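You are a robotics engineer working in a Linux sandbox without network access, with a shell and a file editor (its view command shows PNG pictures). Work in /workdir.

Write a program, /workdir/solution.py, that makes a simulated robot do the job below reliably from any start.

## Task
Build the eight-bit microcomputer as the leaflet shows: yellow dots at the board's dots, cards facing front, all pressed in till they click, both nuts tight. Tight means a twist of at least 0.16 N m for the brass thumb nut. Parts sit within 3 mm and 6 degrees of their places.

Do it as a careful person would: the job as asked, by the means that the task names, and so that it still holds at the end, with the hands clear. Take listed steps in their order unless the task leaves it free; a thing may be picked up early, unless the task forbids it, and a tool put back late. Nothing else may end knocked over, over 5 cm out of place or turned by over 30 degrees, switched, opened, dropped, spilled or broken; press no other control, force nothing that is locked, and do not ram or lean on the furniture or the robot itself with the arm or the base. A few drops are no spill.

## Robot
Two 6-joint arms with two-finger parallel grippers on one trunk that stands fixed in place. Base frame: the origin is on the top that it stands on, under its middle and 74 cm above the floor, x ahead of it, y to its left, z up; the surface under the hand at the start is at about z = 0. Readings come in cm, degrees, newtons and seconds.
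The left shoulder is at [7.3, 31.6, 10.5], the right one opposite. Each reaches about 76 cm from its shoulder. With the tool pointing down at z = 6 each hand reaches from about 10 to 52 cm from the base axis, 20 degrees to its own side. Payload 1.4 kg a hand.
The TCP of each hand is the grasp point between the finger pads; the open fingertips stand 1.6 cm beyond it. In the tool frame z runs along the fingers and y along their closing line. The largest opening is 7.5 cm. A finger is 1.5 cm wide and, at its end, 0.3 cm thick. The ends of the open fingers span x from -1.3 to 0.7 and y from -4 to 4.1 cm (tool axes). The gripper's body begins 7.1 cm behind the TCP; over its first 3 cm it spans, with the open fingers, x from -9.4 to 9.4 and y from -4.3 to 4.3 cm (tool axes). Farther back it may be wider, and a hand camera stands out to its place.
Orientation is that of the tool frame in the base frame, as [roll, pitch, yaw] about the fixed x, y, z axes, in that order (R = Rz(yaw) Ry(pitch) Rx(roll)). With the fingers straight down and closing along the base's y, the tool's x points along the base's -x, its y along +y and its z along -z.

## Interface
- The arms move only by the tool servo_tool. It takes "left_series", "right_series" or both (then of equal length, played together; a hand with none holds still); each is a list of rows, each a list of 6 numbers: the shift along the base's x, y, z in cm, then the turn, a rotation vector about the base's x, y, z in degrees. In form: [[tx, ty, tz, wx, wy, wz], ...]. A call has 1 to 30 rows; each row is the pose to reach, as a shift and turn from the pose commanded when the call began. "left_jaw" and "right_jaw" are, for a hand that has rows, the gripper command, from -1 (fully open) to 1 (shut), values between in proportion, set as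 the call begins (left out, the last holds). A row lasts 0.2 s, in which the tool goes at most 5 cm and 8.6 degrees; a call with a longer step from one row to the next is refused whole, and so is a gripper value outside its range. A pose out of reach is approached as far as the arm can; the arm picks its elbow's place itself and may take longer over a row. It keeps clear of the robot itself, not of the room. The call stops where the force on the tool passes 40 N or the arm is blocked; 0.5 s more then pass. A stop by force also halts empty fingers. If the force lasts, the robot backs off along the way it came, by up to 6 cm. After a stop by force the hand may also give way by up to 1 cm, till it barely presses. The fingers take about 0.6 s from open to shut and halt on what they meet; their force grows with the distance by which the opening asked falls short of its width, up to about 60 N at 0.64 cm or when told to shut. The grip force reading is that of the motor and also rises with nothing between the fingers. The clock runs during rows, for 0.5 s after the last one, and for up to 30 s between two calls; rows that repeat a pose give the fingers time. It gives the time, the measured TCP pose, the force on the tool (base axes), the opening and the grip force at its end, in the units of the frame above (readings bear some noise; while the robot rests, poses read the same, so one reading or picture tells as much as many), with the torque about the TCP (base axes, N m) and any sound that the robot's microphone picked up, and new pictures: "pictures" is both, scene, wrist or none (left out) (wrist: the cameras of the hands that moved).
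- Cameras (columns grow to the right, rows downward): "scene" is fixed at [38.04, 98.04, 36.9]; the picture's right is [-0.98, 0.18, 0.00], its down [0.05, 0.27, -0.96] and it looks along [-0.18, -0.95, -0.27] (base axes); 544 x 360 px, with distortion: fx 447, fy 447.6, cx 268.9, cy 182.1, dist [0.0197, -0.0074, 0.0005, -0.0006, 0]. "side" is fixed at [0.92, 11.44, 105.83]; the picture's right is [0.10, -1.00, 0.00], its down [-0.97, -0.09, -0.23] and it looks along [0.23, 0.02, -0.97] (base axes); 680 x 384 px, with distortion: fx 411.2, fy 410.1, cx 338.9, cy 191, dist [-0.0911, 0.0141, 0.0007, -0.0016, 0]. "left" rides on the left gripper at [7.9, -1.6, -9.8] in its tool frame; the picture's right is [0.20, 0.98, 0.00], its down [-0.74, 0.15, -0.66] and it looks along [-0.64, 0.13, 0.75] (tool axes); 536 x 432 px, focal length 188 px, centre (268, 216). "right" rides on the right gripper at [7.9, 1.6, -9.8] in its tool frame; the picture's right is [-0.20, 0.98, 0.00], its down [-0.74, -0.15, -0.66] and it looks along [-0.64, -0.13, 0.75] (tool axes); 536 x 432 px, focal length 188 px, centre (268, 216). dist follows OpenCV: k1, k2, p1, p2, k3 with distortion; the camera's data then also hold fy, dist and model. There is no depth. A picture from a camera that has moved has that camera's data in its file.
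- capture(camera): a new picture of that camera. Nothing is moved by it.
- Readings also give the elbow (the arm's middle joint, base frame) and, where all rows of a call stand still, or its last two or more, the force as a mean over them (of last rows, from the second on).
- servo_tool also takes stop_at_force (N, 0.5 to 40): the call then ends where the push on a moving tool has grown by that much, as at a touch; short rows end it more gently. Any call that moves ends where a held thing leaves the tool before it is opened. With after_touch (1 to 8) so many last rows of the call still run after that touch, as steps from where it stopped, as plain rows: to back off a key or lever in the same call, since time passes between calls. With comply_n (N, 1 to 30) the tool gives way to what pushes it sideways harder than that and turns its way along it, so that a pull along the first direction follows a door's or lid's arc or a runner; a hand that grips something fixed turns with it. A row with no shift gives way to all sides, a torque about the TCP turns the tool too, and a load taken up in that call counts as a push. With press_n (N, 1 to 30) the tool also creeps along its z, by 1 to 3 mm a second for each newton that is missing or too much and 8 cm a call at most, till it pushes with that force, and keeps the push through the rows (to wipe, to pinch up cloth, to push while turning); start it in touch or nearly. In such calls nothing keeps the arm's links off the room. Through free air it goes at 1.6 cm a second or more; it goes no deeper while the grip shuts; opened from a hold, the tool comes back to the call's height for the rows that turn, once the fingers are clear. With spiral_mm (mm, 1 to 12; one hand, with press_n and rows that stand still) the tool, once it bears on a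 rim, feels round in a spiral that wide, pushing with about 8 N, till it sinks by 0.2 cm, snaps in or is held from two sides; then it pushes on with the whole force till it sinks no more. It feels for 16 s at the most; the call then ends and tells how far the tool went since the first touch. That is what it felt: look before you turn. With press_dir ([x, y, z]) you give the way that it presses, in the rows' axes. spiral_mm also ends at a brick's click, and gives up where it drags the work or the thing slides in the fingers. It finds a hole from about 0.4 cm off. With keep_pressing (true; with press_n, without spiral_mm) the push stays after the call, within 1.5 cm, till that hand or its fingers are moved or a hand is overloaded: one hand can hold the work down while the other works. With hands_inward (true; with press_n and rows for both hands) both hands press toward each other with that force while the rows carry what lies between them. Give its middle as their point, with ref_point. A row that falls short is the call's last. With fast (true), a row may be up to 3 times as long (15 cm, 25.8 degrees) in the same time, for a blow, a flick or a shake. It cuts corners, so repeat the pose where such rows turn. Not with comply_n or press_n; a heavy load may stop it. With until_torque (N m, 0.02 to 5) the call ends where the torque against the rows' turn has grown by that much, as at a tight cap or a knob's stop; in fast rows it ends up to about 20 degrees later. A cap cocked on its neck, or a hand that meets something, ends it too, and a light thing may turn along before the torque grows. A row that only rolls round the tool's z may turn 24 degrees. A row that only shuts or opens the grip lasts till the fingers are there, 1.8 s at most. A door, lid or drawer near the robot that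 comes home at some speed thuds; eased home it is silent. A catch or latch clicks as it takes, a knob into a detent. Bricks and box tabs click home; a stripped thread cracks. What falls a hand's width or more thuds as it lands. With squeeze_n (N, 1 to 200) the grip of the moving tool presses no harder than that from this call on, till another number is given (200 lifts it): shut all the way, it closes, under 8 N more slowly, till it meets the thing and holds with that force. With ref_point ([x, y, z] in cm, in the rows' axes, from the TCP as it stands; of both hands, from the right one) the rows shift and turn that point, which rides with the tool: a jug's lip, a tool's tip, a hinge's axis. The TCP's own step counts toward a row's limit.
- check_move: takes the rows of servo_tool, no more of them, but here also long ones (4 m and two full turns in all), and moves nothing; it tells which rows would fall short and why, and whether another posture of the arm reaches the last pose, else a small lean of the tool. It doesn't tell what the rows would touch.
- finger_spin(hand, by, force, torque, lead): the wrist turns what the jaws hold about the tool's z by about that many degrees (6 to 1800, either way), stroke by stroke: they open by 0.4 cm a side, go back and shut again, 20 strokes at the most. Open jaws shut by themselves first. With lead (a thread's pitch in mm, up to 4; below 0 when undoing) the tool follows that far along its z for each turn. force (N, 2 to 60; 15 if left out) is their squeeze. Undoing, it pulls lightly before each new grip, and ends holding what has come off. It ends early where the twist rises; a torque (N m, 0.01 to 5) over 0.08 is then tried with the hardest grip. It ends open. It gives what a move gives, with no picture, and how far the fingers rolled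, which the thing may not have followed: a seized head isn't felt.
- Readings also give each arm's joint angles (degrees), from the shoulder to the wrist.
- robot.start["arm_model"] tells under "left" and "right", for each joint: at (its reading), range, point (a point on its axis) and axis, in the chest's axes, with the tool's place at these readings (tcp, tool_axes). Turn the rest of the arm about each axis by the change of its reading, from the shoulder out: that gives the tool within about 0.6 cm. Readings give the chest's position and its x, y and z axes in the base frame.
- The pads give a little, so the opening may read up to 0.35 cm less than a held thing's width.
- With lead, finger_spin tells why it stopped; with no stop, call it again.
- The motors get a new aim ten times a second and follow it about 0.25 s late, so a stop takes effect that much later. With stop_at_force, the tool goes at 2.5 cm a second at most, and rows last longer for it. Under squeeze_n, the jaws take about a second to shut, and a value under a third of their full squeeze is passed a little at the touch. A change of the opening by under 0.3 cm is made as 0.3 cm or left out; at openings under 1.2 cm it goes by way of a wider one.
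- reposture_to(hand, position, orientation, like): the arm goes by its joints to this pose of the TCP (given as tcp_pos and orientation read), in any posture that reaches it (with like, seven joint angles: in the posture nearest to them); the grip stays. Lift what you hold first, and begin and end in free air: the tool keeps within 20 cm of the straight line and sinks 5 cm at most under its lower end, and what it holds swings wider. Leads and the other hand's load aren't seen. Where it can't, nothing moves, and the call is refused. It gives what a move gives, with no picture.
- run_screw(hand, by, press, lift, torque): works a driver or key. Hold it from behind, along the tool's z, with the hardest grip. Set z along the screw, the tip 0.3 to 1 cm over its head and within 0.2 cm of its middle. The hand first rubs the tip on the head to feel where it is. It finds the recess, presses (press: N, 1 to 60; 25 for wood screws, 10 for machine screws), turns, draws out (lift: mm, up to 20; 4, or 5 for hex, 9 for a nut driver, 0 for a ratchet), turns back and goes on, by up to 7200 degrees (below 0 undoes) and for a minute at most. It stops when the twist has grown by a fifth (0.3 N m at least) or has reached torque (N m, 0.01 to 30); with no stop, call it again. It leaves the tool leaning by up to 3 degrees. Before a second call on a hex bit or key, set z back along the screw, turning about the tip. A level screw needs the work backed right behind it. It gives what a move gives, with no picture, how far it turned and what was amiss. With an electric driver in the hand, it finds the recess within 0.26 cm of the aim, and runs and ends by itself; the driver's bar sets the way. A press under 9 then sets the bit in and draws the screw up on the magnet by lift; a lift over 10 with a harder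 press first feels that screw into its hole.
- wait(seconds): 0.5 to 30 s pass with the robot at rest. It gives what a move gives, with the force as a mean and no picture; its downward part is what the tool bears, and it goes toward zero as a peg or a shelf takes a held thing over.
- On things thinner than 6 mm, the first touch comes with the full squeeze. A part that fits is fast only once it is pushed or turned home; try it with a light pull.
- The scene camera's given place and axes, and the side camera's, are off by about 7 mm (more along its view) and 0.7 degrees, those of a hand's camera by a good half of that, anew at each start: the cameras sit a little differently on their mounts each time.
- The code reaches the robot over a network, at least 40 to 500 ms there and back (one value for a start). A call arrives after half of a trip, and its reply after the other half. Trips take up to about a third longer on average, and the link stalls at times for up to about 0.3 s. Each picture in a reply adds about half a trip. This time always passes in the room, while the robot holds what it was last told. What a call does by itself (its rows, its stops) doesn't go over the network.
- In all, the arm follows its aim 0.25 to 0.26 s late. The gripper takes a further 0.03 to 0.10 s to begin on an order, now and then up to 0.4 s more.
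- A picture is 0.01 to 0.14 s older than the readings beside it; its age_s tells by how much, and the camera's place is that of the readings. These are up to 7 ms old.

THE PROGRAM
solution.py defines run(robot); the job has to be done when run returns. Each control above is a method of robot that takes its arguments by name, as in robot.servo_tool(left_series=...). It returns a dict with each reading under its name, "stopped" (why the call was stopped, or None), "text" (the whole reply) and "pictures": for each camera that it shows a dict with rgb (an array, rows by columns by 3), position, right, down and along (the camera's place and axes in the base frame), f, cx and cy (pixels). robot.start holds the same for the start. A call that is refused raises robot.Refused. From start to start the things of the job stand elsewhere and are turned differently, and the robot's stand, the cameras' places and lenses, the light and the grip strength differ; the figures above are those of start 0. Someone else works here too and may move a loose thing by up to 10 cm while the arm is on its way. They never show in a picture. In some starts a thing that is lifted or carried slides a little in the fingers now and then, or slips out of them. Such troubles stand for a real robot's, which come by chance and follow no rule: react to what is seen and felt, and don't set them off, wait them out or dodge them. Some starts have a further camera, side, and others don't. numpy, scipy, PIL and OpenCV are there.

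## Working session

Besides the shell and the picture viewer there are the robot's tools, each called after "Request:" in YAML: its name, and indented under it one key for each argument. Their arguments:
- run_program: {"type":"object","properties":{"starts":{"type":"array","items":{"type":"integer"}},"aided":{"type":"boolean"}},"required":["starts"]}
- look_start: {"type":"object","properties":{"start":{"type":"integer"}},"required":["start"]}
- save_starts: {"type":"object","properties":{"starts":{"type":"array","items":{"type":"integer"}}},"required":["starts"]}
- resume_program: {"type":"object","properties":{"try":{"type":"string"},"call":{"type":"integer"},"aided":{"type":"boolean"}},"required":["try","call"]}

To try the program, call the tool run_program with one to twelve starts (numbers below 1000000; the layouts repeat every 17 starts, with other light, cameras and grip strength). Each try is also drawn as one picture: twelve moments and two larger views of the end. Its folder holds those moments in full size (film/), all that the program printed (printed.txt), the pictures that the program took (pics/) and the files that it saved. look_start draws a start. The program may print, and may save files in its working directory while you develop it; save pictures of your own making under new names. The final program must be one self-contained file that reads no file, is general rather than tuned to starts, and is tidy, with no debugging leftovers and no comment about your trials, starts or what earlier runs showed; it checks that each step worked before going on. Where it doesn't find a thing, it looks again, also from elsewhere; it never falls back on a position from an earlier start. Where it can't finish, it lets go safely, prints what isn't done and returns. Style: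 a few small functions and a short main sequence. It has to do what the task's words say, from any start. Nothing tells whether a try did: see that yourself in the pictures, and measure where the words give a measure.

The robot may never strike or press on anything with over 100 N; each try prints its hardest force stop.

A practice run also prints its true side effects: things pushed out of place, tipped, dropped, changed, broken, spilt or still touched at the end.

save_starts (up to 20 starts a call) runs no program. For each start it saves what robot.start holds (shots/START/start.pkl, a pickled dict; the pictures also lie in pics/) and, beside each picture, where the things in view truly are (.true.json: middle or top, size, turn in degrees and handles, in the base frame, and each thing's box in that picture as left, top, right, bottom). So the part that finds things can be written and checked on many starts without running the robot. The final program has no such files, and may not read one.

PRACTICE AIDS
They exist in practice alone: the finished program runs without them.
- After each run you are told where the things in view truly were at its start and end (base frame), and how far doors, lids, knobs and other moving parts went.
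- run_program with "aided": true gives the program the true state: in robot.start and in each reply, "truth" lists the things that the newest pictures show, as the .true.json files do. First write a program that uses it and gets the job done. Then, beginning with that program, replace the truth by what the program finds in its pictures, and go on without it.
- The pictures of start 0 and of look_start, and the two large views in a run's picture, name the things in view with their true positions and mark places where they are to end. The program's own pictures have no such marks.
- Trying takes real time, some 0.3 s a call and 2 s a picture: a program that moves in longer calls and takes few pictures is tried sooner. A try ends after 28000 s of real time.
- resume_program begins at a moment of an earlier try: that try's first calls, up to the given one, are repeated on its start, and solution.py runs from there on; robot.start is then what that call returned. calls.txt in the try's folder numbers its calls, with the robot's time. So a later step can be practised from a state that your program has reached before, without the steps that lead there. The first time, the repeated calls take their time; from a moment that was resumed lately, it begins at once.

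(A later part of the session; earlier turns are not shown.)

View /workdir/v/m.png

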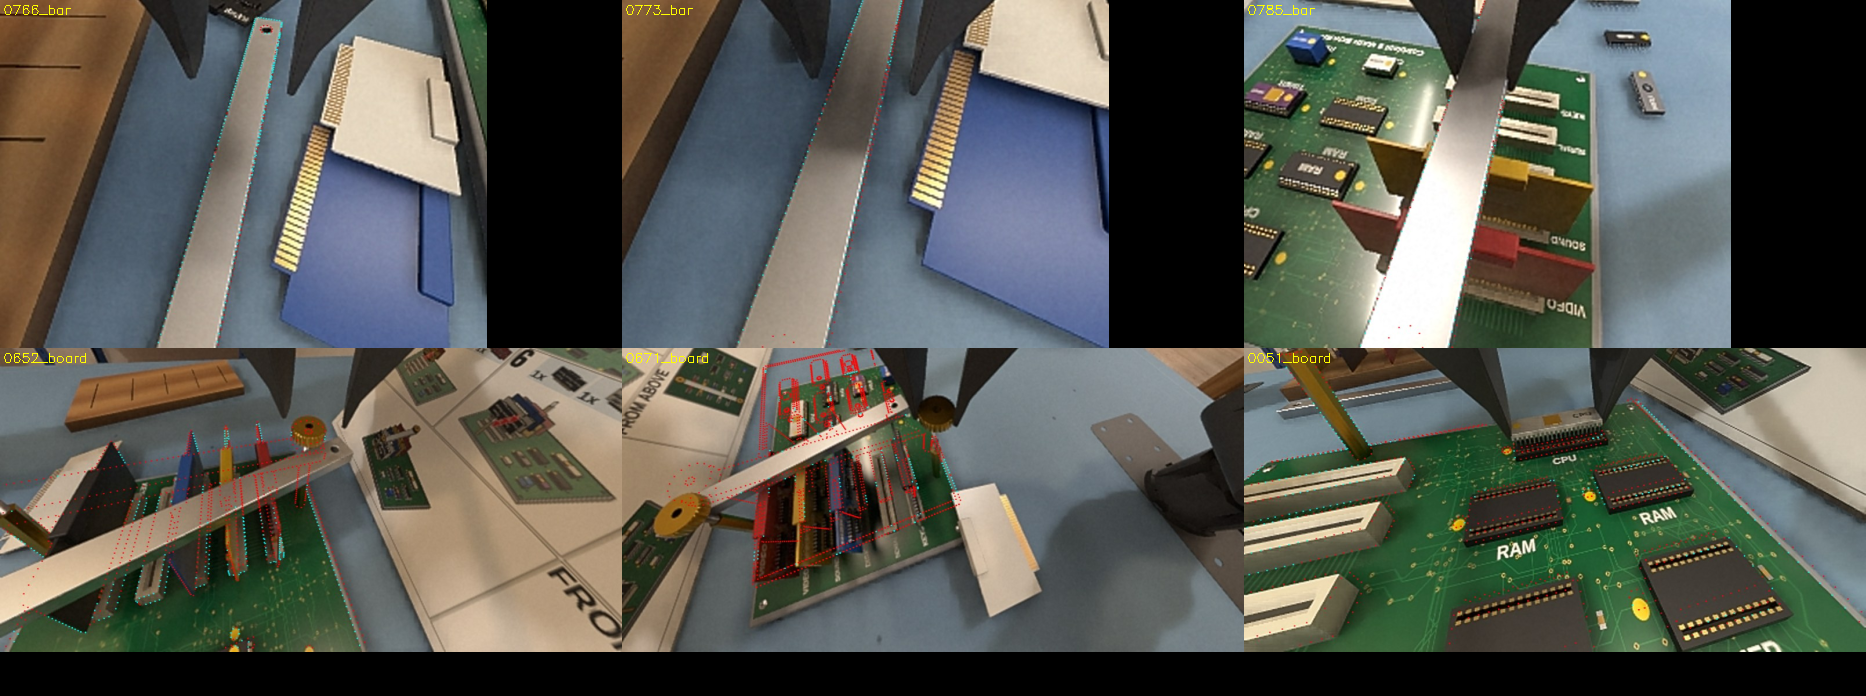

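```bash
cd /workdir; ls; wc -l src/*.py; cat build.sh; cat src/a_geo.py src/b_vision.py
```

```text
resume: call number = prefix calls + own calls (see calls.txt; _n is one more than own calls). Board moved 6.5cm was NOT flagged as side effect. After force stop cmd = measured pose.
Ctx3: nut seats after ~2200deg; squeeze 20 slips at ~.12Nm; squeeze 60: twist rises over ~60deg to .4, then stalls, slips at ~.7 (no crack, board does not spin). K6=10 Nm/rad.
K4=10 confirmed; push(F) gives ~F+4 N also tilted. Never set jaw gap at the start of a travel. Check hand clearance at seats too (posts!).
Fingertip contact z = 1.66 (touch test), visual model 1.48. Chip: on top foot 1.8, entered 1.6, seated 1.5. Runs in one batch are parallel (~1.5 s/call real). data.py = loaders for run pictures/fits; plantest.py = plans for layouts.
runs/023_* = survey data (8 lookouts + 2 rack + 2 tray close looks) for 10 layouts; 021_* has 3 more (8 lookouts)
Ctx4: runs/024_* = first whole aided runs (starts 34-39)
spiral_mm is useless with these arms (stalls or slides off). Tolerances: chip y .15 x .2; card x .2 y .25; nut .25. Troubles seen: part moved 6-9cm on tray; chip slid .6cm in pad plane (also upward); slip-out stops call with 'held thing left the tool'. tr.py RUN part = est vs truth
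__pycache__
an1.py
an2.py
ba0.py
ba1.py
ba2.py
ba3.py
ba_in.pkl
ba_out.pkl
ba_out2.pkl
build.sh
data.py
dev.py
ev.py
fing.py
kin.py
kreg.py
layouts.pkl
lib.py
log.txt
mont.py
ortho.py
pics
plantest.py
prog.py
prog_ctx3.py
rack.py
rack_ba.pkl
reach.py
runs
shots
solution.py
src
start0
sweep.pkl
tr.py
tray.py
tray_ba.pkl
trk.py
v
xp.py
   79 src/a_geo.py
  150 src/b_vision.py
  103 src/c_kit.py
  196 src/d_arm.py
  123 src/e_bench.py
   15 src/f_survey.py
  260 src/g_skills.py
  926 total
#!/bin/sh
cd /workdir; cat src/*.py > prog.py
"""Builds the eight-bit microcomputer: seven chips, five cards, the hold-down bar and two nuts.

The arms' readings are too coarse for the fits, so each hand's camera matches solid models of the
kit to its pictures and steers the held part against the board in the same picture.
Lengths are in cm, angles in degrees, forces in N; poses are 4 x 4 matrices.
"""
from copy import copy

import cv2
import numpy as np
from numpy.linalg import inv, norm
from scipy.spatial.transform import Rotation


class Setback(Exception):
    """A step did not work out."""


# ---------------------------------------------------------------- poses and solids

def pose(shift=(0, 0, 0), turn=(0, 0, 0)):
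    T = np.eye(4)
    T[:3, :3] = cv2.Rodrigues(np.radians(np.array(turn, float)))[0]
    T[:3, 3] = shift
    return T


def flat(x, y, yaw=0, z=0):
    """A pose, or an array of poses, turned about the vertical."""
    x, y, c, s, z, one = np.broadcast_arrays(x, y, np.cos(np.radians(yaw)), np.sin(np.radians(yaw)), z, 1.0)
    nil = 0 * one
    return np.stack([c, -s, nil, x, s, c, nil, y, nil, nil, one, z, nil, nil, nil, one], -1).reshape(*x.shape, 4, 4)


def up(height):
    return pose([0, 0, height])


def split(T):
    """Shift and rotation vector of a pose."""
    return np.r_[T[:3, 3], Rotation.from_matrix(T[:3, :3]).as_rotvec(degrees=True)]


def yaw_of(T):
    return np.degrees(np.arctan2(T[1, 0], T[0, 0]))


def apply(T, points):
    return np.asarray(points, float) @ T[:3, :3].T + T[:3, 3]


def unit(v):
    return v / (norm(v, axis=-1, keepdims=True) + 1e-9)


def grid(*axes):
    return np.stack(np.meshgrid(*axes, indexing="ij"), -1).reshape(-1, len(axes)).astype(float)


def prism(ring, low, high, colour):
    """A convex solid: its lower ring of corners, its upper one and its colour."""
    return np.c_[ring, np.full(len(ring), low)], np.c_[ring, np.full(len(ring), high)], colour


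def box(x, y, length, width, low, high, colour=(0, 0, 0)):
    ring = np.array([[-1, -1], [1, -1], [1, 1], [-1, 1]]) * [length / 2, width / 2]
    return prism(ring + [x, y], low, high, colour)


def disc(x, y, radius, low, high, colour, sides=10, twist=0):
    angle = np.radians(np.arange(sides) * 360 / sides + twist)
    ring = np.c_[np.cos(angle), np.sin(angle)] * radius * (1 + 3.3 / sides ** 2)
    return prism(ring + [x, y], low, high, colour)


def moved(solids, T):
    return [(apply(T, low), apply(T, high), colour) for low, high, colour in solids]


# ---------------------------------------------------------------- matching models to pictures

FOCAL, CENTRE, FREE_ROWS = 187.5, np.array([268.0, 216.0]), 262
TABLE = (115, 135, 155)
WIDE, NARROW = (8, 6, 4, 4, 3, 3, 2, 2, 1.5, 1, 1), (3, 2, 2, 1.5, 1, 1)


def pixels(points):
    return points[..., :2] / np.maximum(points[..., 2:], 0.5) * FOCAL + CENTRE


def sample(image, uv):
    return cv2.remap(image, uv.astype(np.float32), None, cv2.INTER_LINEAR, borderMode=cv2.BORDER_REPLICATE)


class Model:
    """Convex solids with points along their edges, among other solids that hide them or lie behind."""

    def __init__(self, solids, step, others=()):
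        planes, self.first, rows, self.own = [], [], [], len(solids)
        solids = [*solids, *others]
        for k, (low, high, _) in enumerate(solids):
            low2, high2 = np.roll(low, -1, 0), np.roll(high, -1, 0)
            top = unit(np.cross(low[1] - low[0], low[2] - low[1]))
            side = unit(np.cross(low2 - low, high - low))
            self.first.append(len(planes))
            planes += [np.r_[n, n @ p] for n, p in zip([top, -top, *side], [high[0], low[0], *low])]
            for i in range(len(low) if k < self.own else 0):
                for a, b, *faces in ((high[i], high2[i], top, side[i]), (low[i], low2[i], -top, side[i]),
                                     (low[i], high[i], side[i - 1], side[i])):
                    count = max(1, int(norm(b - a) / step)) if norm(b - a) > 0.06 else 0
                    rows += [np.r_[a + (b - a) * (j + 1) / (count + 1), unit(b - a), faces[0], faces[1], k]
                             for j in range(count)]
        rows = np.array(rows)
        self.points, self.tangents, self.face1, self.face2 = np.split(rows[:, :12], 4, 1)
        self.owner, self.planes = rows[:, 12].astype(int), np.array(planes)
        self.colours = np.array([colour for _, _, colour in solids], float)

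    def cast(self, eye, rays):
        """The solid that each ray meets first, and how far along it."""
        slope = rays @ self.planes[:, :3].T
        slope[np.abs(slope) < 1e-9] = 1e-9
        t = (self.planes[:, 3] - self.planes[:, :3] @ eye) / slope
        near = np.maximum.reduceat(np.where(slope < 0, t, -1e9), self.first, 1)
        far = np.minimum.reduceat(np.where(slope > 0, t, 1e9), self.first, 1)
        near[(near > far) | (near < 0)] = np.inf
        return near.argmin(1), near.min(1)

    def edges(self, T, hidden):
        """The edge points in view, the way outward at each, and the step in colour across it."""
        eye, seen = inv(T)[:3, 3], apply(T, self.points)
        rays, uv = self.points - eye, pixels(seen)
        front1, front2 = (self.face1 * rays).sum(1) < 0, (self.face2 * rays).sum(1) < 0
        fold = front1 & front2 & (self.face1[:, 2] > 0.9)
        i = np.flatnonzero(((front1 != front2) | fold) & (seen[:, 2] > 3) & (np.abs(uv - CENTRE) < CENTRE - 3).all(1)
                           & (sample(hidden, uv[None])[0] == 0))
        out = unit(np.cross(rays[i], self.tangents[i]))
        out *= np.sign((out * (self.face2[i] + np.where(fold[i, None], -1, 1) * self.face1[i])).sum(1))[:, None]
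        pixel = out * seen[i, 2:] / FOCAL
        inner, depth = self.cast(eye, rays[i] - 0.1 * pixel)
        outer, behind = self.cast(eye, rays[i] + 0.7 * pixel)
        own = self.colours[self.owner[i]]
        step = own - np.where(np.isfinite(behind)[:, None], self.colours[outer], TABLE)
        step = np.where(fold[i, None], 0.28 * own, step)
        keep = (inner == self.owner[i]) & np.isfinite(depth) & (behind > 0.97) & (norm(step, axis=1) > 25)
        return self.points[i[keep]], out[keep], unit(step[keep])


def nearest_edges(image, T, points, out, step, reach):
    """Where the picture shows each edge point, the edge's normal there, and how plain it is."""
    seen = apply(T, points)
    uv = pixels(seen)
    across = unit(np.cross(seen, np.cross(out @ T[:3, :3].T, seen)))
    along = unit(pixels(seen + 0.01 * np.cross(unit(seen), across)) - uv)
    normal = along[:, ::-1] * [1, -1]
    normal *= np.sign((normal * (pixels(seen + 0.01 * across) - uv)).sum(1))[:, None]
    s = np.arange(-2 * reach - 2, 2 * reach + 2.1, 0.5)
    line = uv[:, None] + s[None, :, None] * normal[:, None]
    profile = sum(sample(image, line + k * along[:, None]) for k in (-1, 0, 1)) / 3
    slope = ((profile[:, :-2] - profile[:, 2:]) * step[:, None]).sum(2)
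    slope, s = (slope[:, :-2] + 2 * slope[:, 1:-1] + slope[:, 2:]) / 4, s[2:-2]
    peak = (slope[:, 1:-1] >= slope[:, :-2]) & (slope[:, 1:-1] > slope[:, 2:])
    score = peak * np.sqrt(np.clip(slope[:, 1:-1], 0, 60)) * np.exp(-0.5 * (s[1:-1] / reach) ** 2)
    best = score.argmax(1) + 1
    left, middle, right = (slope[np.arange(len(best)), best + k] for k in (-1, 0, 1))
    shift = s[best] + 0.25 * np.clip((left - right) / np.minimum(left - 2 * middle + right, -1e-6), -1, 1)
    return uv + shift[:, None] * normal, normal, np.clip((middle - 4) / 16, 0, 1) * (score.max(1) > 0)


def track(image, hidden, model, start, slack, reaches, pivot=np.eye(4)):
    """The model's pose before the camera and the share of its edges that fit.

    It may leave start by about slack: shifts and turns in the axes of pivot, a frame on the model.
    """
    T, prior = start, np.diag(1 / np.array(slack, float) ** 2)
    for k, reach in enumerate(reaches):
        if k in (0, len(reaches) // 2, len(reaches) - 1):
            points, out, step = model.edges(T, hidden)
            if len(points) < 12:
                return start, 0
        uv, normal, plain = nearest_edges(image, T, points, out, step, reach)
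        for _ in range(4):
            seen = apply(T, points)
            miss = ((uv - pixels(seen)) * normal).sum(1)
            weight = plain / (1 + (miss / (0.45 * reach)) ** 2) ** 2
            pull = np.c_[normal, -(normal * seen[:, :2]).sum(1) / seen[:, 2]] * FOCAL / seen[:, 2:] @ (T @ pivot)[:3, :3]
            J = np.c_[pull, np.radians(np.cross(apply(inv(pivot), points), pull))]
            change = np.linalg.solve(J.T @ (J * weight[:, None]) + prior,
                                     J.T @ (weight * miss) - prior @ split(inv(start @ pivot) @ T @ pivot))
            T = T @ pivot @ pose(change[:3], change[3:]) @ inv(pivot)
    return T, weight.mean()


def tones(colours):
    """Red and blue against green, and brightness, as logarithms."""
    return np.log(np.asarray(colours, np.float32) + 12) @ np.float32([[1, 0, 1 / 3], [-1, -1, 1 / 3], [0, 1, 1 / 3]])


def swatches(solids, grain, ground=None):
    """Points on the solids' tops, grouped by colour, and on the ground around them, grouped by side.

    Gives the points, their tones, their shares in each group and the groups' weights.
    """
    model, half = Model(solids, 99), np.abs(np.vstack([low for low, _, _ in solids])).max(0)[:2]
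    xy = grid(*(grain * np.arange(-n, n + 1) for n in (half + 3.5 * grain) // grain))
    solid, depth = model.cast(np.array([0, 0, 999]), np.c_[xy, np.full(len(xy), -999)])
    hit, beyond = np.isfinite(depth), np.c_[xy - half, -xy - half]
    points = np.c_[xy, 999 * (1 - np.where(hit, depth, np.median(depth[hit])))]
    colours = np.where(hit[:, None], model.colours[solid], ground or 0)
    inner = [hit & (colours == colour).all(1) for colour in np.unique(colours[hit], axis=0)]
    outer = [(beyond[:, k] > 1.3 * grain) & ((beyond > 0).sum(1) == 1) for k in range(4 if ground else 0)]
    groups = [np.random.default_rng(0).permutation(np.flatnonzero(group))[:2 + int(group.sum() ** 0.5)] for group in inner + outer]
    weights = np.array([1 / len(inner)] * len(inner) + [0.2] * len(outer))
    order, sizes = np.concatenate(groups), np.array([len(group) for group in groups])
    return points[order], tones(colours[order]), np.repeat(np.diag(1 / sizes), sizes, 0), weights / weights.sum()


def likeness(image, hidden, sample_set, poses):
    """How well the picture's colours agree with swatches at each of these poses before the camera, up to 1."""
    points, wanted, shares, weights = sample_set
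    picture, scores = np.dstack([tones(image), 1 - np.float32(hidden)]), [[]]
    picture[[0, -1], :, 3] = picture[:, [0, -1], 3] = 0
    spread = np.c_[0.06 + 0.3 * np.abs(wanted[:, :2] - [0.07, -0.09]), np.full(len(points), 0.3)].astype(np.float32)
    for T in np.split(np.float32(poses), range(3000, len(poses), 3000)) if len(poses) else []:
        found = sample(picture, pixels(points.astype(np.float32) @ T[:, :3, :3].transpose(0, 2, 1) + T[:, None, :3, 3]))
        miss, seen = found[..., :3] - wanted, found[..., 3]
        miss[..., 2] -= 0.7 * ((miss[..., 2] * seen).sum(1) / (seen.sum(1) + 1e-3))[:, None]
        agreement = seen / (1 + ((miss / spread) ** 2).sum(2) / 3) ** 2 + 0.1 * (1 - seen)
        scores.append(np.exp(np.log(0.02 + agreement @ shares) @ weights))
    return np.concatenate(scores)
```

```bash
cd /workdir; cat src/c_kit.py src/d_arm.py
```

```text
# ---------------------------------------------------------------- the kit, as the leaflet shows it

GREEN, BLACK, CREAM, YELLOW = (45, 110, 50), (48, 40, 38), (225, 210, 178), (220, 182, 45)
STEEL, BRASS, GOLD, WOOD = (170, 160, 150), (130, 105, 25), (175, 133, 50), (135, 90, 50)
BEIGE, FINGER = (190, 170, 140), (55, 52, 50)
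PCB_TOP, SOCKET_TOP, SLOT_TOP, SHOULDER, STUD_TOP = 1.4, 1.83, 2.6, 8.0, 9.8
SLOT_X, POST_Y, TRAY_FLOOR, RACK_FLOOR = -6.2, 8.2, 0.4, 0.8
# name, colour, the body's length, width and top; the socket's x, y, length, width and contact row
CHIPS = [("processor", CREAM, 5.2, 1.44, 0.8, 5.8, 6.2, 5.35, 2.05, 0.762),
         ("first memory chip", BLACK, 3.7, 1.42, 0.8, 3.0, 2.2, 3.83, 2.05, 0.762),
         ("second memory chip", BLACK, 3.7, 1.42, 0.8, 8.8, 2.2, 3.83, 2.05, 0.762),
         ("window chip", (120, 110, 105), 3.7, 1.42, 0.8, 3.0, -1.8, 3.83, 2.05, 0.762),
         ("timer", (115, 55, 120), 3.17, 1.42, 0.8, 8.8, -1.8, 3.32, 2.05, 0.762),
         ("clock", STEEL, 2.0, 1.27, 0.9, 3.0, -6.0, 2.06, 1.33, 0.381),
         ("relay", (45, 85, 170), 2.0, 1.5, 1.9, 8.8, -6.0, 2.06, 1.57, 0.508)]
# name, colour, the slot's y
CARDS = [("red card", (150, 30, 25), 5.2), ("yellow card", (200, 155, 15), 2.6), ("blue card", (30, 60, 115), 0),
         ("white card", (195, 180, 155), -2.6), ("black card", (40, 36, 30), -5.2)]
# How far the mouth of its seat lies above a part's place, and how far the part sinks into it unpressed.
DEPTHS = {"chip": (0.36, 0.22), "card": (0.8, 0.3), "bar": (1.8, 1.8), "nut": (0.8, 0.3)}
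TIGHT = 0.42
FINGERTIP = np.array([0.07, 0, 1.66])


def hold(height, yaw, tilt):
    """The tool in a part's frame: fingertips at that height, tilted about their closing line."""
    lift = 0.3 * abs(np.sin(np.radians(tilt)))
    return flat(0, 0, yaw, height + lift) @ pose(turn=[0, 180 + tilt, 0]) @ pose(-FINGERTIP)


class Thing:
    """Something with a shape, whose pose is kept relative to its host: a stand, a hand or the table."""

    def __init__(self, name, solids, colour, step=0.3):
        self.name, self.solids, self.colour, self.step = name, solids, colour, step
        self.model = Model(solids, step)
        self.host = self.local = None
        corners = [np.vstack(solid[:2]) for solid in solids]
        self.lows, self.highs = np.array([c.min(0) for c in corners]), np.array([c.max(0) for c in corners])

    @property
    def pose(self):
        return self.local if self.host is None else self.host.pose @ self.local

    def put(self, T, host=None):
        self.host, self.local = host, T if host is None else inv(host.pose) @ T

    def distance(self, points):
        local = apply(inv(self.pose), points)[:, None]
        return np.maximum(self.lows - local, local - self.highs).max(2).min(1)


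class Part(Thing):
    """A thing to be fitted: its seat on the board, how deep it goes in and how it is held."""

    def __init__(self, name, kind, solids, seat, width, height, yaws, turns=(0,)):
        super().__init__(name, solids, solids[0][2], 0.12 if kind in ("chip", "nut") else 0.2)
        self.kind, self.seat, self.width, self.height, (self.depth, self.entry) = kind, seat, width, height, DEPTHS[kind]
        self.yaws, self.turns, self.top, self.done = yaws, turns, self.highs[:, 2].max(), False


def make_board():
    solids = [box(0, 0, 25.6, 19.2, 1.14, 1.18, STEEL), box(0, 0, 24.55, 18.35, 1.18, PCB_TOP, GREEN)]
    solids += [box(SLOT_X, y, 7.65, 1.21, PCB_TOP, SLOT_TOP, CREAM) for _, _, y in CARDS]
    for *_, x, y, length, width, row in CHIPS:
        solids += [box(x, y, length, width, PCB_TOP, SOCKET_TOP, BLACK),
                   disc(x - length / 2 - 0.51, y, 0.255, PCB_TOP, PCB_TOP + 0.01, YELLOW, 8)]
        solids += [box(x, y + s * row, length - 0.31, 0.38, SOCKET_TOP, SOCKET_TOP + 0.01, GOLD) for s in (-1, 1)]
    for y in (POST_Y, -POST_Y):
        solids += [disc(SLOT_X, y, 0.42, PCB_TOP, SHOULDER, BRASS, 6, 30),
                   disc(SLOT_X, y, 0.2, SHOULDER, STUD_TOP, STEEL, 8)]
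    return Thing("board", solids, GREEN)


def make_tray():
    solids = [box(0, 0, 17.8, 25.8, 0, TRAY_FLOOR, BEIGE)]
    for s in (-1, 1):
        solids += [box(s * 8.75, 0, 0.3, 25.8, TRAY_FLOOR, 0.95, BEIGE), box(0, s * 12.75, 17.2, 0.3, TRAY_FLOOR, 0.95, BEIGE)]
    return Thing("tray", solids, BEIGE)


def make_parts():
    """The parts in the leaflet's order. A part's frame stands at the middle of its underside."""
    parts = []
    for name, colour, length, width, top, x, y, *_ in CHIPS:
        solids = [box(0, 0, length, width, 0.4, top, colour), disc(0.33 - length / 2, 0, 0.25, top, top + 0.01, YELLOW)]
        if name in ("processor", "timer"):
            solids.append(box(-0.2, 0, 1, 0.95, top, top + 0.03, GOLD))
        parts.append(Part(name, "chip", solids, flat(x, y, 0, SOCKET_TOP - 0.36), length,
                          max(0.42, top - 0.9), (90, -90)))
    for name, colour, y in CARDS:
        solids = [box(0, 0, 9.2, 0.16, 0.8, 6.1, colour), box(0, 0, 4.2, 0.8, 5.2, 6.2, np.multiply(colour, 1.1)),
                  box(0, 0, 6.4, 0.16, 0, 0.8, GOLD)]
        parts.append(Part(name, "card", solids, flat(SLOT_X, y, 0, SLOT_TOP - 0.8), 0.8, 4.9, (0, 180)))
    solids = [box(0, 0, 1.8, 18.6, 0, 1, (200, 195, 185))] + [disc(0, y, 0.4, 1, 1.01, BLACK) for y in (POST_Y, -POST_Y)]
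    parts.append(Part("bar", "bar", solids, flat(SLOT_X, 0, 0, SHOULDER), 1.8, 0.3, (90, -90), (0, 180)))
    for name, y in (("back nut", POST_Y), ("front nut", -POST_Y)):
        solids = [disc(0, 0, 1.17, 0.5, 1.3, (175, 125, 25), 16), disc(0, 0, 0.25, 1.3, 1.31, BLACK, 8)]
        around = range(0, 360, 15)
        parts.append(Part(name, "nut", solids, flat(SLOT_X, y, 0, SHOULDER + 1), 2.34, 0.45, around, around))
    return parts


# ---------------------------------------------------------------- the arms

SHOULDERS = {"left": np.array([6, 30, 10.5]), "right": np.array([6, -30, 10.5])}
MOUNTS = {"left": pose([7.9, -1.6, -9.8], [-34.37, -27.97, 74.67]),
          "right": pose([7.9, 1.6, -9.8], [-29.58, -36.22, 96.78])}
LINKS = np.array([[2, 0, 0], [0, 0, 26.4], [-6, 0, 24.5], [0, 0, 7.4], [0, 0, 0], [4.4, 16.63, 0]])
AXES, FLANGE = np.eye(3)[[2, 1, 1, 1, 0, 1]], pose(turn=[-90, 0, 0])
LOWEST, HIGHEST = np.array([-140, -88, 22, -88, 15, -118]), np.array([140, 118, 175, 88, 165, 118])
# How far a joint trails its command by friction, either way, and by weight; its stiffness in N cm a degree.
FRICTION, DROOP = np.array([0.48, 1.35, 0.85, 0.7, 0.65, 0.8]), np.array([0, 0, -0.5, -0.15, 0, 0])
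STIFFNESS = np.radians([8000, 8000, 8000, 1000, 1000, 1000])


def chain(side, q):
    """The frames of the six joints and of the tool."""
    frames = [pose(SHOULDERS[side])]
    for axis, link, angle in zip(AXES, LINKS, q):
        frames.append(frames[-1] @ pose(turn=axis * angle) @ pose(link))
    return frames[:6] + [frames[6] @ FLANGE]


def joints_for(side, T):
    """The joint angles for tool poses."""
    wrist = T[..., :3, :] @ [-4.4, 0, -16.63, 1] - SHOULDERS[side]
    swing = np.arctan2(wrist[..., 1], wrist[..., 0])
    back = Rotation.from_rotvec(-swing.reshape(-1, 1) * AXES[0]).as_matrix().reshape(*swing.shape, 3, 3)
    M = back @ T[..., :3, :3] @ FLANGE[:3, :3].T
    pitch = np.arctan2(-M[..., 0, 1], -M[..., 2, 1]) + np.pi
    r, z = norm(wrist[..., :2], axis=-1) - 2 - 7.4 * np.sin(pitch), wrist[..., 2] - 7.4 * np.cos(pitch)
    upper, fore = 26.4, np.hypot(6, 24.5)
    bend = np.arccos(np.clip((r * r + z * z - upper ** 2 - fore ** 2) / (2 * upper * fore), -1, 1))
    shoulder = np.arctan2(r, z) - np.arctan2(fore * np.sin(bend), upper + fore * np.cos(bend))
    elbow = bend + np.arctan2(6, 24.5)
    return np.degrees(np.stack([swing, shoulder, elbow, pitch - shoulder - elbow, np.arccos(np.clip(M[..., 1, 1], -1, 1)),
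                                np.arctan2(M[..., 1, 0], -M[..., 1, 2])], -1))


def room(q):
    """How far joint angles stay inside their limits."""
    return (np.minimum(q - LOWEST, HIGHEST - q) / [1, 1, 2, 1, 1, 1]).min(-1)


def levers(side, q, point):
    """Each joint's torque for a downward unit force at a point of the tool."""
    *joints, tool = chain(side, q)
    return np.array([-np.cross(T[:3, :3] @ axis, apply(tool, point) - T[:3, 3])[2] for T, axis in zip(joints, AXES)])


def fingers(gap, bulk=0.0):
    def ring(s, x0, x1, y0, y1, z):
        return np.array([[x, s * (gap / 2 + y), z] for x, y in ((x0, y0), (x1, y0), (x1, y1), (x0, y1))])[::s]
    return [(ring(s, -4.5, 0.61 + bulk / 5, 0.18, 1.31 + bulk, -3), ring(s, -0.56, 0.71, -0.02, 0.2, 1.48), FINGER)
            for s in (1, -1)]


class Arm:
    """One arm with its camera. Its pose is what the readings tell, set right by the errors learnt so far."""

    def __init__(self, robot, side, errors):
        self.robot, self.side, self.mount = robot, side, MOUNTS[side]
        self.errors, self.bias = errors, np.zeros(6)
        self.held, self.clicks = None, 0
        self.note(robot.start)
        self.aim = self.read

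    def note(self, reply):
        T = pose(reply[self.side + "_tcp_pos"])
        T[:3, :3] = Rotation.from_euler("xyz", reply[self.side + "_orientation"], degrees=True).as_matrix()
        self.read, self.gap = joints_for(self.side, T), reply[self.side + "_finger_gap"]
        self.twist = reply[self.side + "_wrist_torque"][2]
        self.clicks += "snap" in reply["text"] or "click" in reply["text"]

    def skew(self, q, errors):
        """True joint angles less their readings: offsets, and sag under the hand's weight."""
        return errors[:6] + np.r_[0, errors[6:], 0] * levers(self.side, q, [-4.4, 0, -13]) / 30

    @property
    def pose(self):
        return self.tool_at(self.read)

    @property
    def camera(self):
        return self.pose @ self.mount

    def tool_at(self, q):
        return chain(self.side, q + self.skew(q, self.errors))[-1]

    def solve(self, T):
        """The joint readings at which the tool truly has this pose."""
        q = joints_for(self.side, T)
        return q - self.skew(q - self.skew(q, self.errors), self.errors)

    def strain(self, T, lift):
        """What it costs to work at these tool poses and lift from them; endless where it can't be done."""
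        spare = np.minimum(*(room(joints_for(self.side, up(z) @ T) - self.errors[:6]) for z in (0, lift)))
        return np.where(spare > 3, np.maximum(10 - spare, 0) ** 2 * 0.6, np.inf)

    def play(self, aims, **options):
        """Commands these joint readings, one to a row."""
        aims = np.clip(aims, LOWEST + 0.3, HIGHEST - 0.3)
        for first in range(0, len(aims), 24):
            now, rows = chain(self.side, self.aim)[-1], []
            for self.aim in aims[first:first + 24]:
                T = chain(self.side, self.aim)[-1]
                rows.append(np.r_[T[:3, 3] - now[:3, 3], split(T @ inv(now))[3:]].tolist())
            reply = self.robot.servo_tool(**{self.side + "_series": rows}, **options)
            self.note(reply)
            if reply["stopped"]:
                self.aim = self.read
                if "until_torque" in options and "torque" in reply["stopped"]:
                    return
                raise Setback("the %s arm was stopped: %s" % (self.side, reply["stopped"]))

    def resync(self):
        """Makes the commanded pose known again; for free air only."""
        T = chain(self.side, self.read)[-1]
        self.aim, self.bias = self.read, np.zeros(6)
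        self.note(self.robot.reposture_to(hand=self.side, position=T[:3, 3].tolist(), orientation=Rotation.from_matrix(
            T[:3, :3]).as_euler("xyz", degrees=True).tolist()))

    def between(self, a, b, pace):
        A, B = chain(self.side, a)[-1], chain(self.side, b)[-1]
        count = int(max(norm(B[:3, 3] - A[:3, 3]) * 1.2 / pace, np.abs(b - a).max() / pace / 1.5,
                        norm(split(B @ inv(A))[3:]) / pace / 1.5)) + 1
        return list(np.linspace(a, b, count + 1)[1:])

    def follow(self, path, pace=3, **options):
        """Moves through joint readings, with the command ahead of each joint by its friction."""
        last, lead, aims = self.read, self.aim - self.read - DROOP, [self.aim]
        for goal in path:
            for q in self.between(last, goal, pace):
                lead = np.clip(lead + 10 * (q - last), -FRICTION, FRICTION)
                aims += self.between(aims[-1], q + DROOP + lead, 3.6)
                last = q
        self.play(aims[1:] + aims[-1:], **options)

    def go(self, T, pace=1.5, **options):
        """Moves the tool along a straight line."""
        start = self.pose
        step = split(inv(start) @ T)
        count = int(max(norm(step[:3]), norm(step[3:]) / 3) / pace) + 1
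        self.follow([self.solve(start @ pose(step[:3] * k / count, step[3:] * k / count))
                     for k in range(1, count + 1)], pace, **options)

    def downward(self, T):
        return self.solve(up(-0.5) @ T) - self.solve(up(0.5) @ T)

    def settle(self, T, point, within):
        """Brings a point of the tool exactly to its place at T, by short run-ups from above."""
        goal, down = self.solve(T), self.downward(T)
        way = np.where(down < 0, -1, 1)
        for attempt in range(10):
            miss = apply(self.pose, point) - apply(T, point)
            if attempt and norm(miss * [1, 1, 0.4]) < within * (1 + attempt / 10) and norm(split(inv(T) @ self.pose)[3:]) < 1:
                break
            if attempt:
                self.bias = np.clip(self.bias + (goal - self.read) / min(attempt, 2), -3, 3)
            end = goal + DROOP + way * FRICTION + self.bias
            back = end - way * (2 * FRICTION + 0.7) - 0.3 * down
            self.play(self.between(self.aim, back, 2) + list(np.linspace(back, end, 5)) + [end])

    def lower(self, depth):
        """Goes on straight down from a settled pose; what it meets is pressed only lightly."""
        end = self.aim + self.solve(up(-depth) @ self.pose) - self.read
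        self.play(list(np.linspace(self.aim, end, int(depth / 0.25) + 2)[1:]) + [end])

    def push(self, force, point=FINGERTIP):
        """Presses straight down on what the tool touches, with nothing to the sides; 0 lets the arm go slack."""
        torque = force * levers(self.side, self.read, point)
        end = self.read + DROOP + torque / STIFFNESS + (force > 0) * np.clip(self.downward(self.pose) * 5, -1, 1) * FRICTION
        self.play(self.between(self.aim, end, 0.7) + [end])

    def jaws(self, gap, squeeze=200):
        self.play([self.aim] * (7 if gap == 0 else 4), squeeze_n=squeeze, **{self.side + "_jaw": 1 - min(gap, 7.5) / 3.75})

    def snap(self):
        self.image = self.robot.capture(camera=self.side)["pictures"][self.side]["rgb"].astype(np.float32)

    def hidden(self, solids=()):
        """The pixels that the hand, and these solids in its frame, cover."""
        mask = np.zeros((432, 536), np.uint8)
        mask[FREE_ROWS:] = 1
        for low, high, _ in moved(fingers(self.gap, 0.5) + list(solids), inv(self.mount)):
            cv2.fillConvexPoly(mask, cv2.convexHull(pixels(np.vstack([low, high])).round().astype(np.int32)), 1)
        return cv2.dilate(mask, np.ones((5, 5), np.uint8))

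    def find_fingers(self, image):
        """Learns how the camera sits on its mount from where it shows the fingers."""
        model, mask = Model(fingers(self.gap), 0.15), np.zeros((432, 536), np.uint8)
        start = aligned(image, mask, model, inv(MOUNTS[self.side]), 16)
        start = pose(apply(start, [0, 0, 0]) - inv(MOUNTS[self.side])[:3, 3]) @ inv(MOUNTS[self.side])
        T, quality = track(image, mask, model, start, (0.3, 0.3, 0.3, 0.05, 0.05, 0.05), WIDE)
        self.mount = inv(T)
        return quality
```

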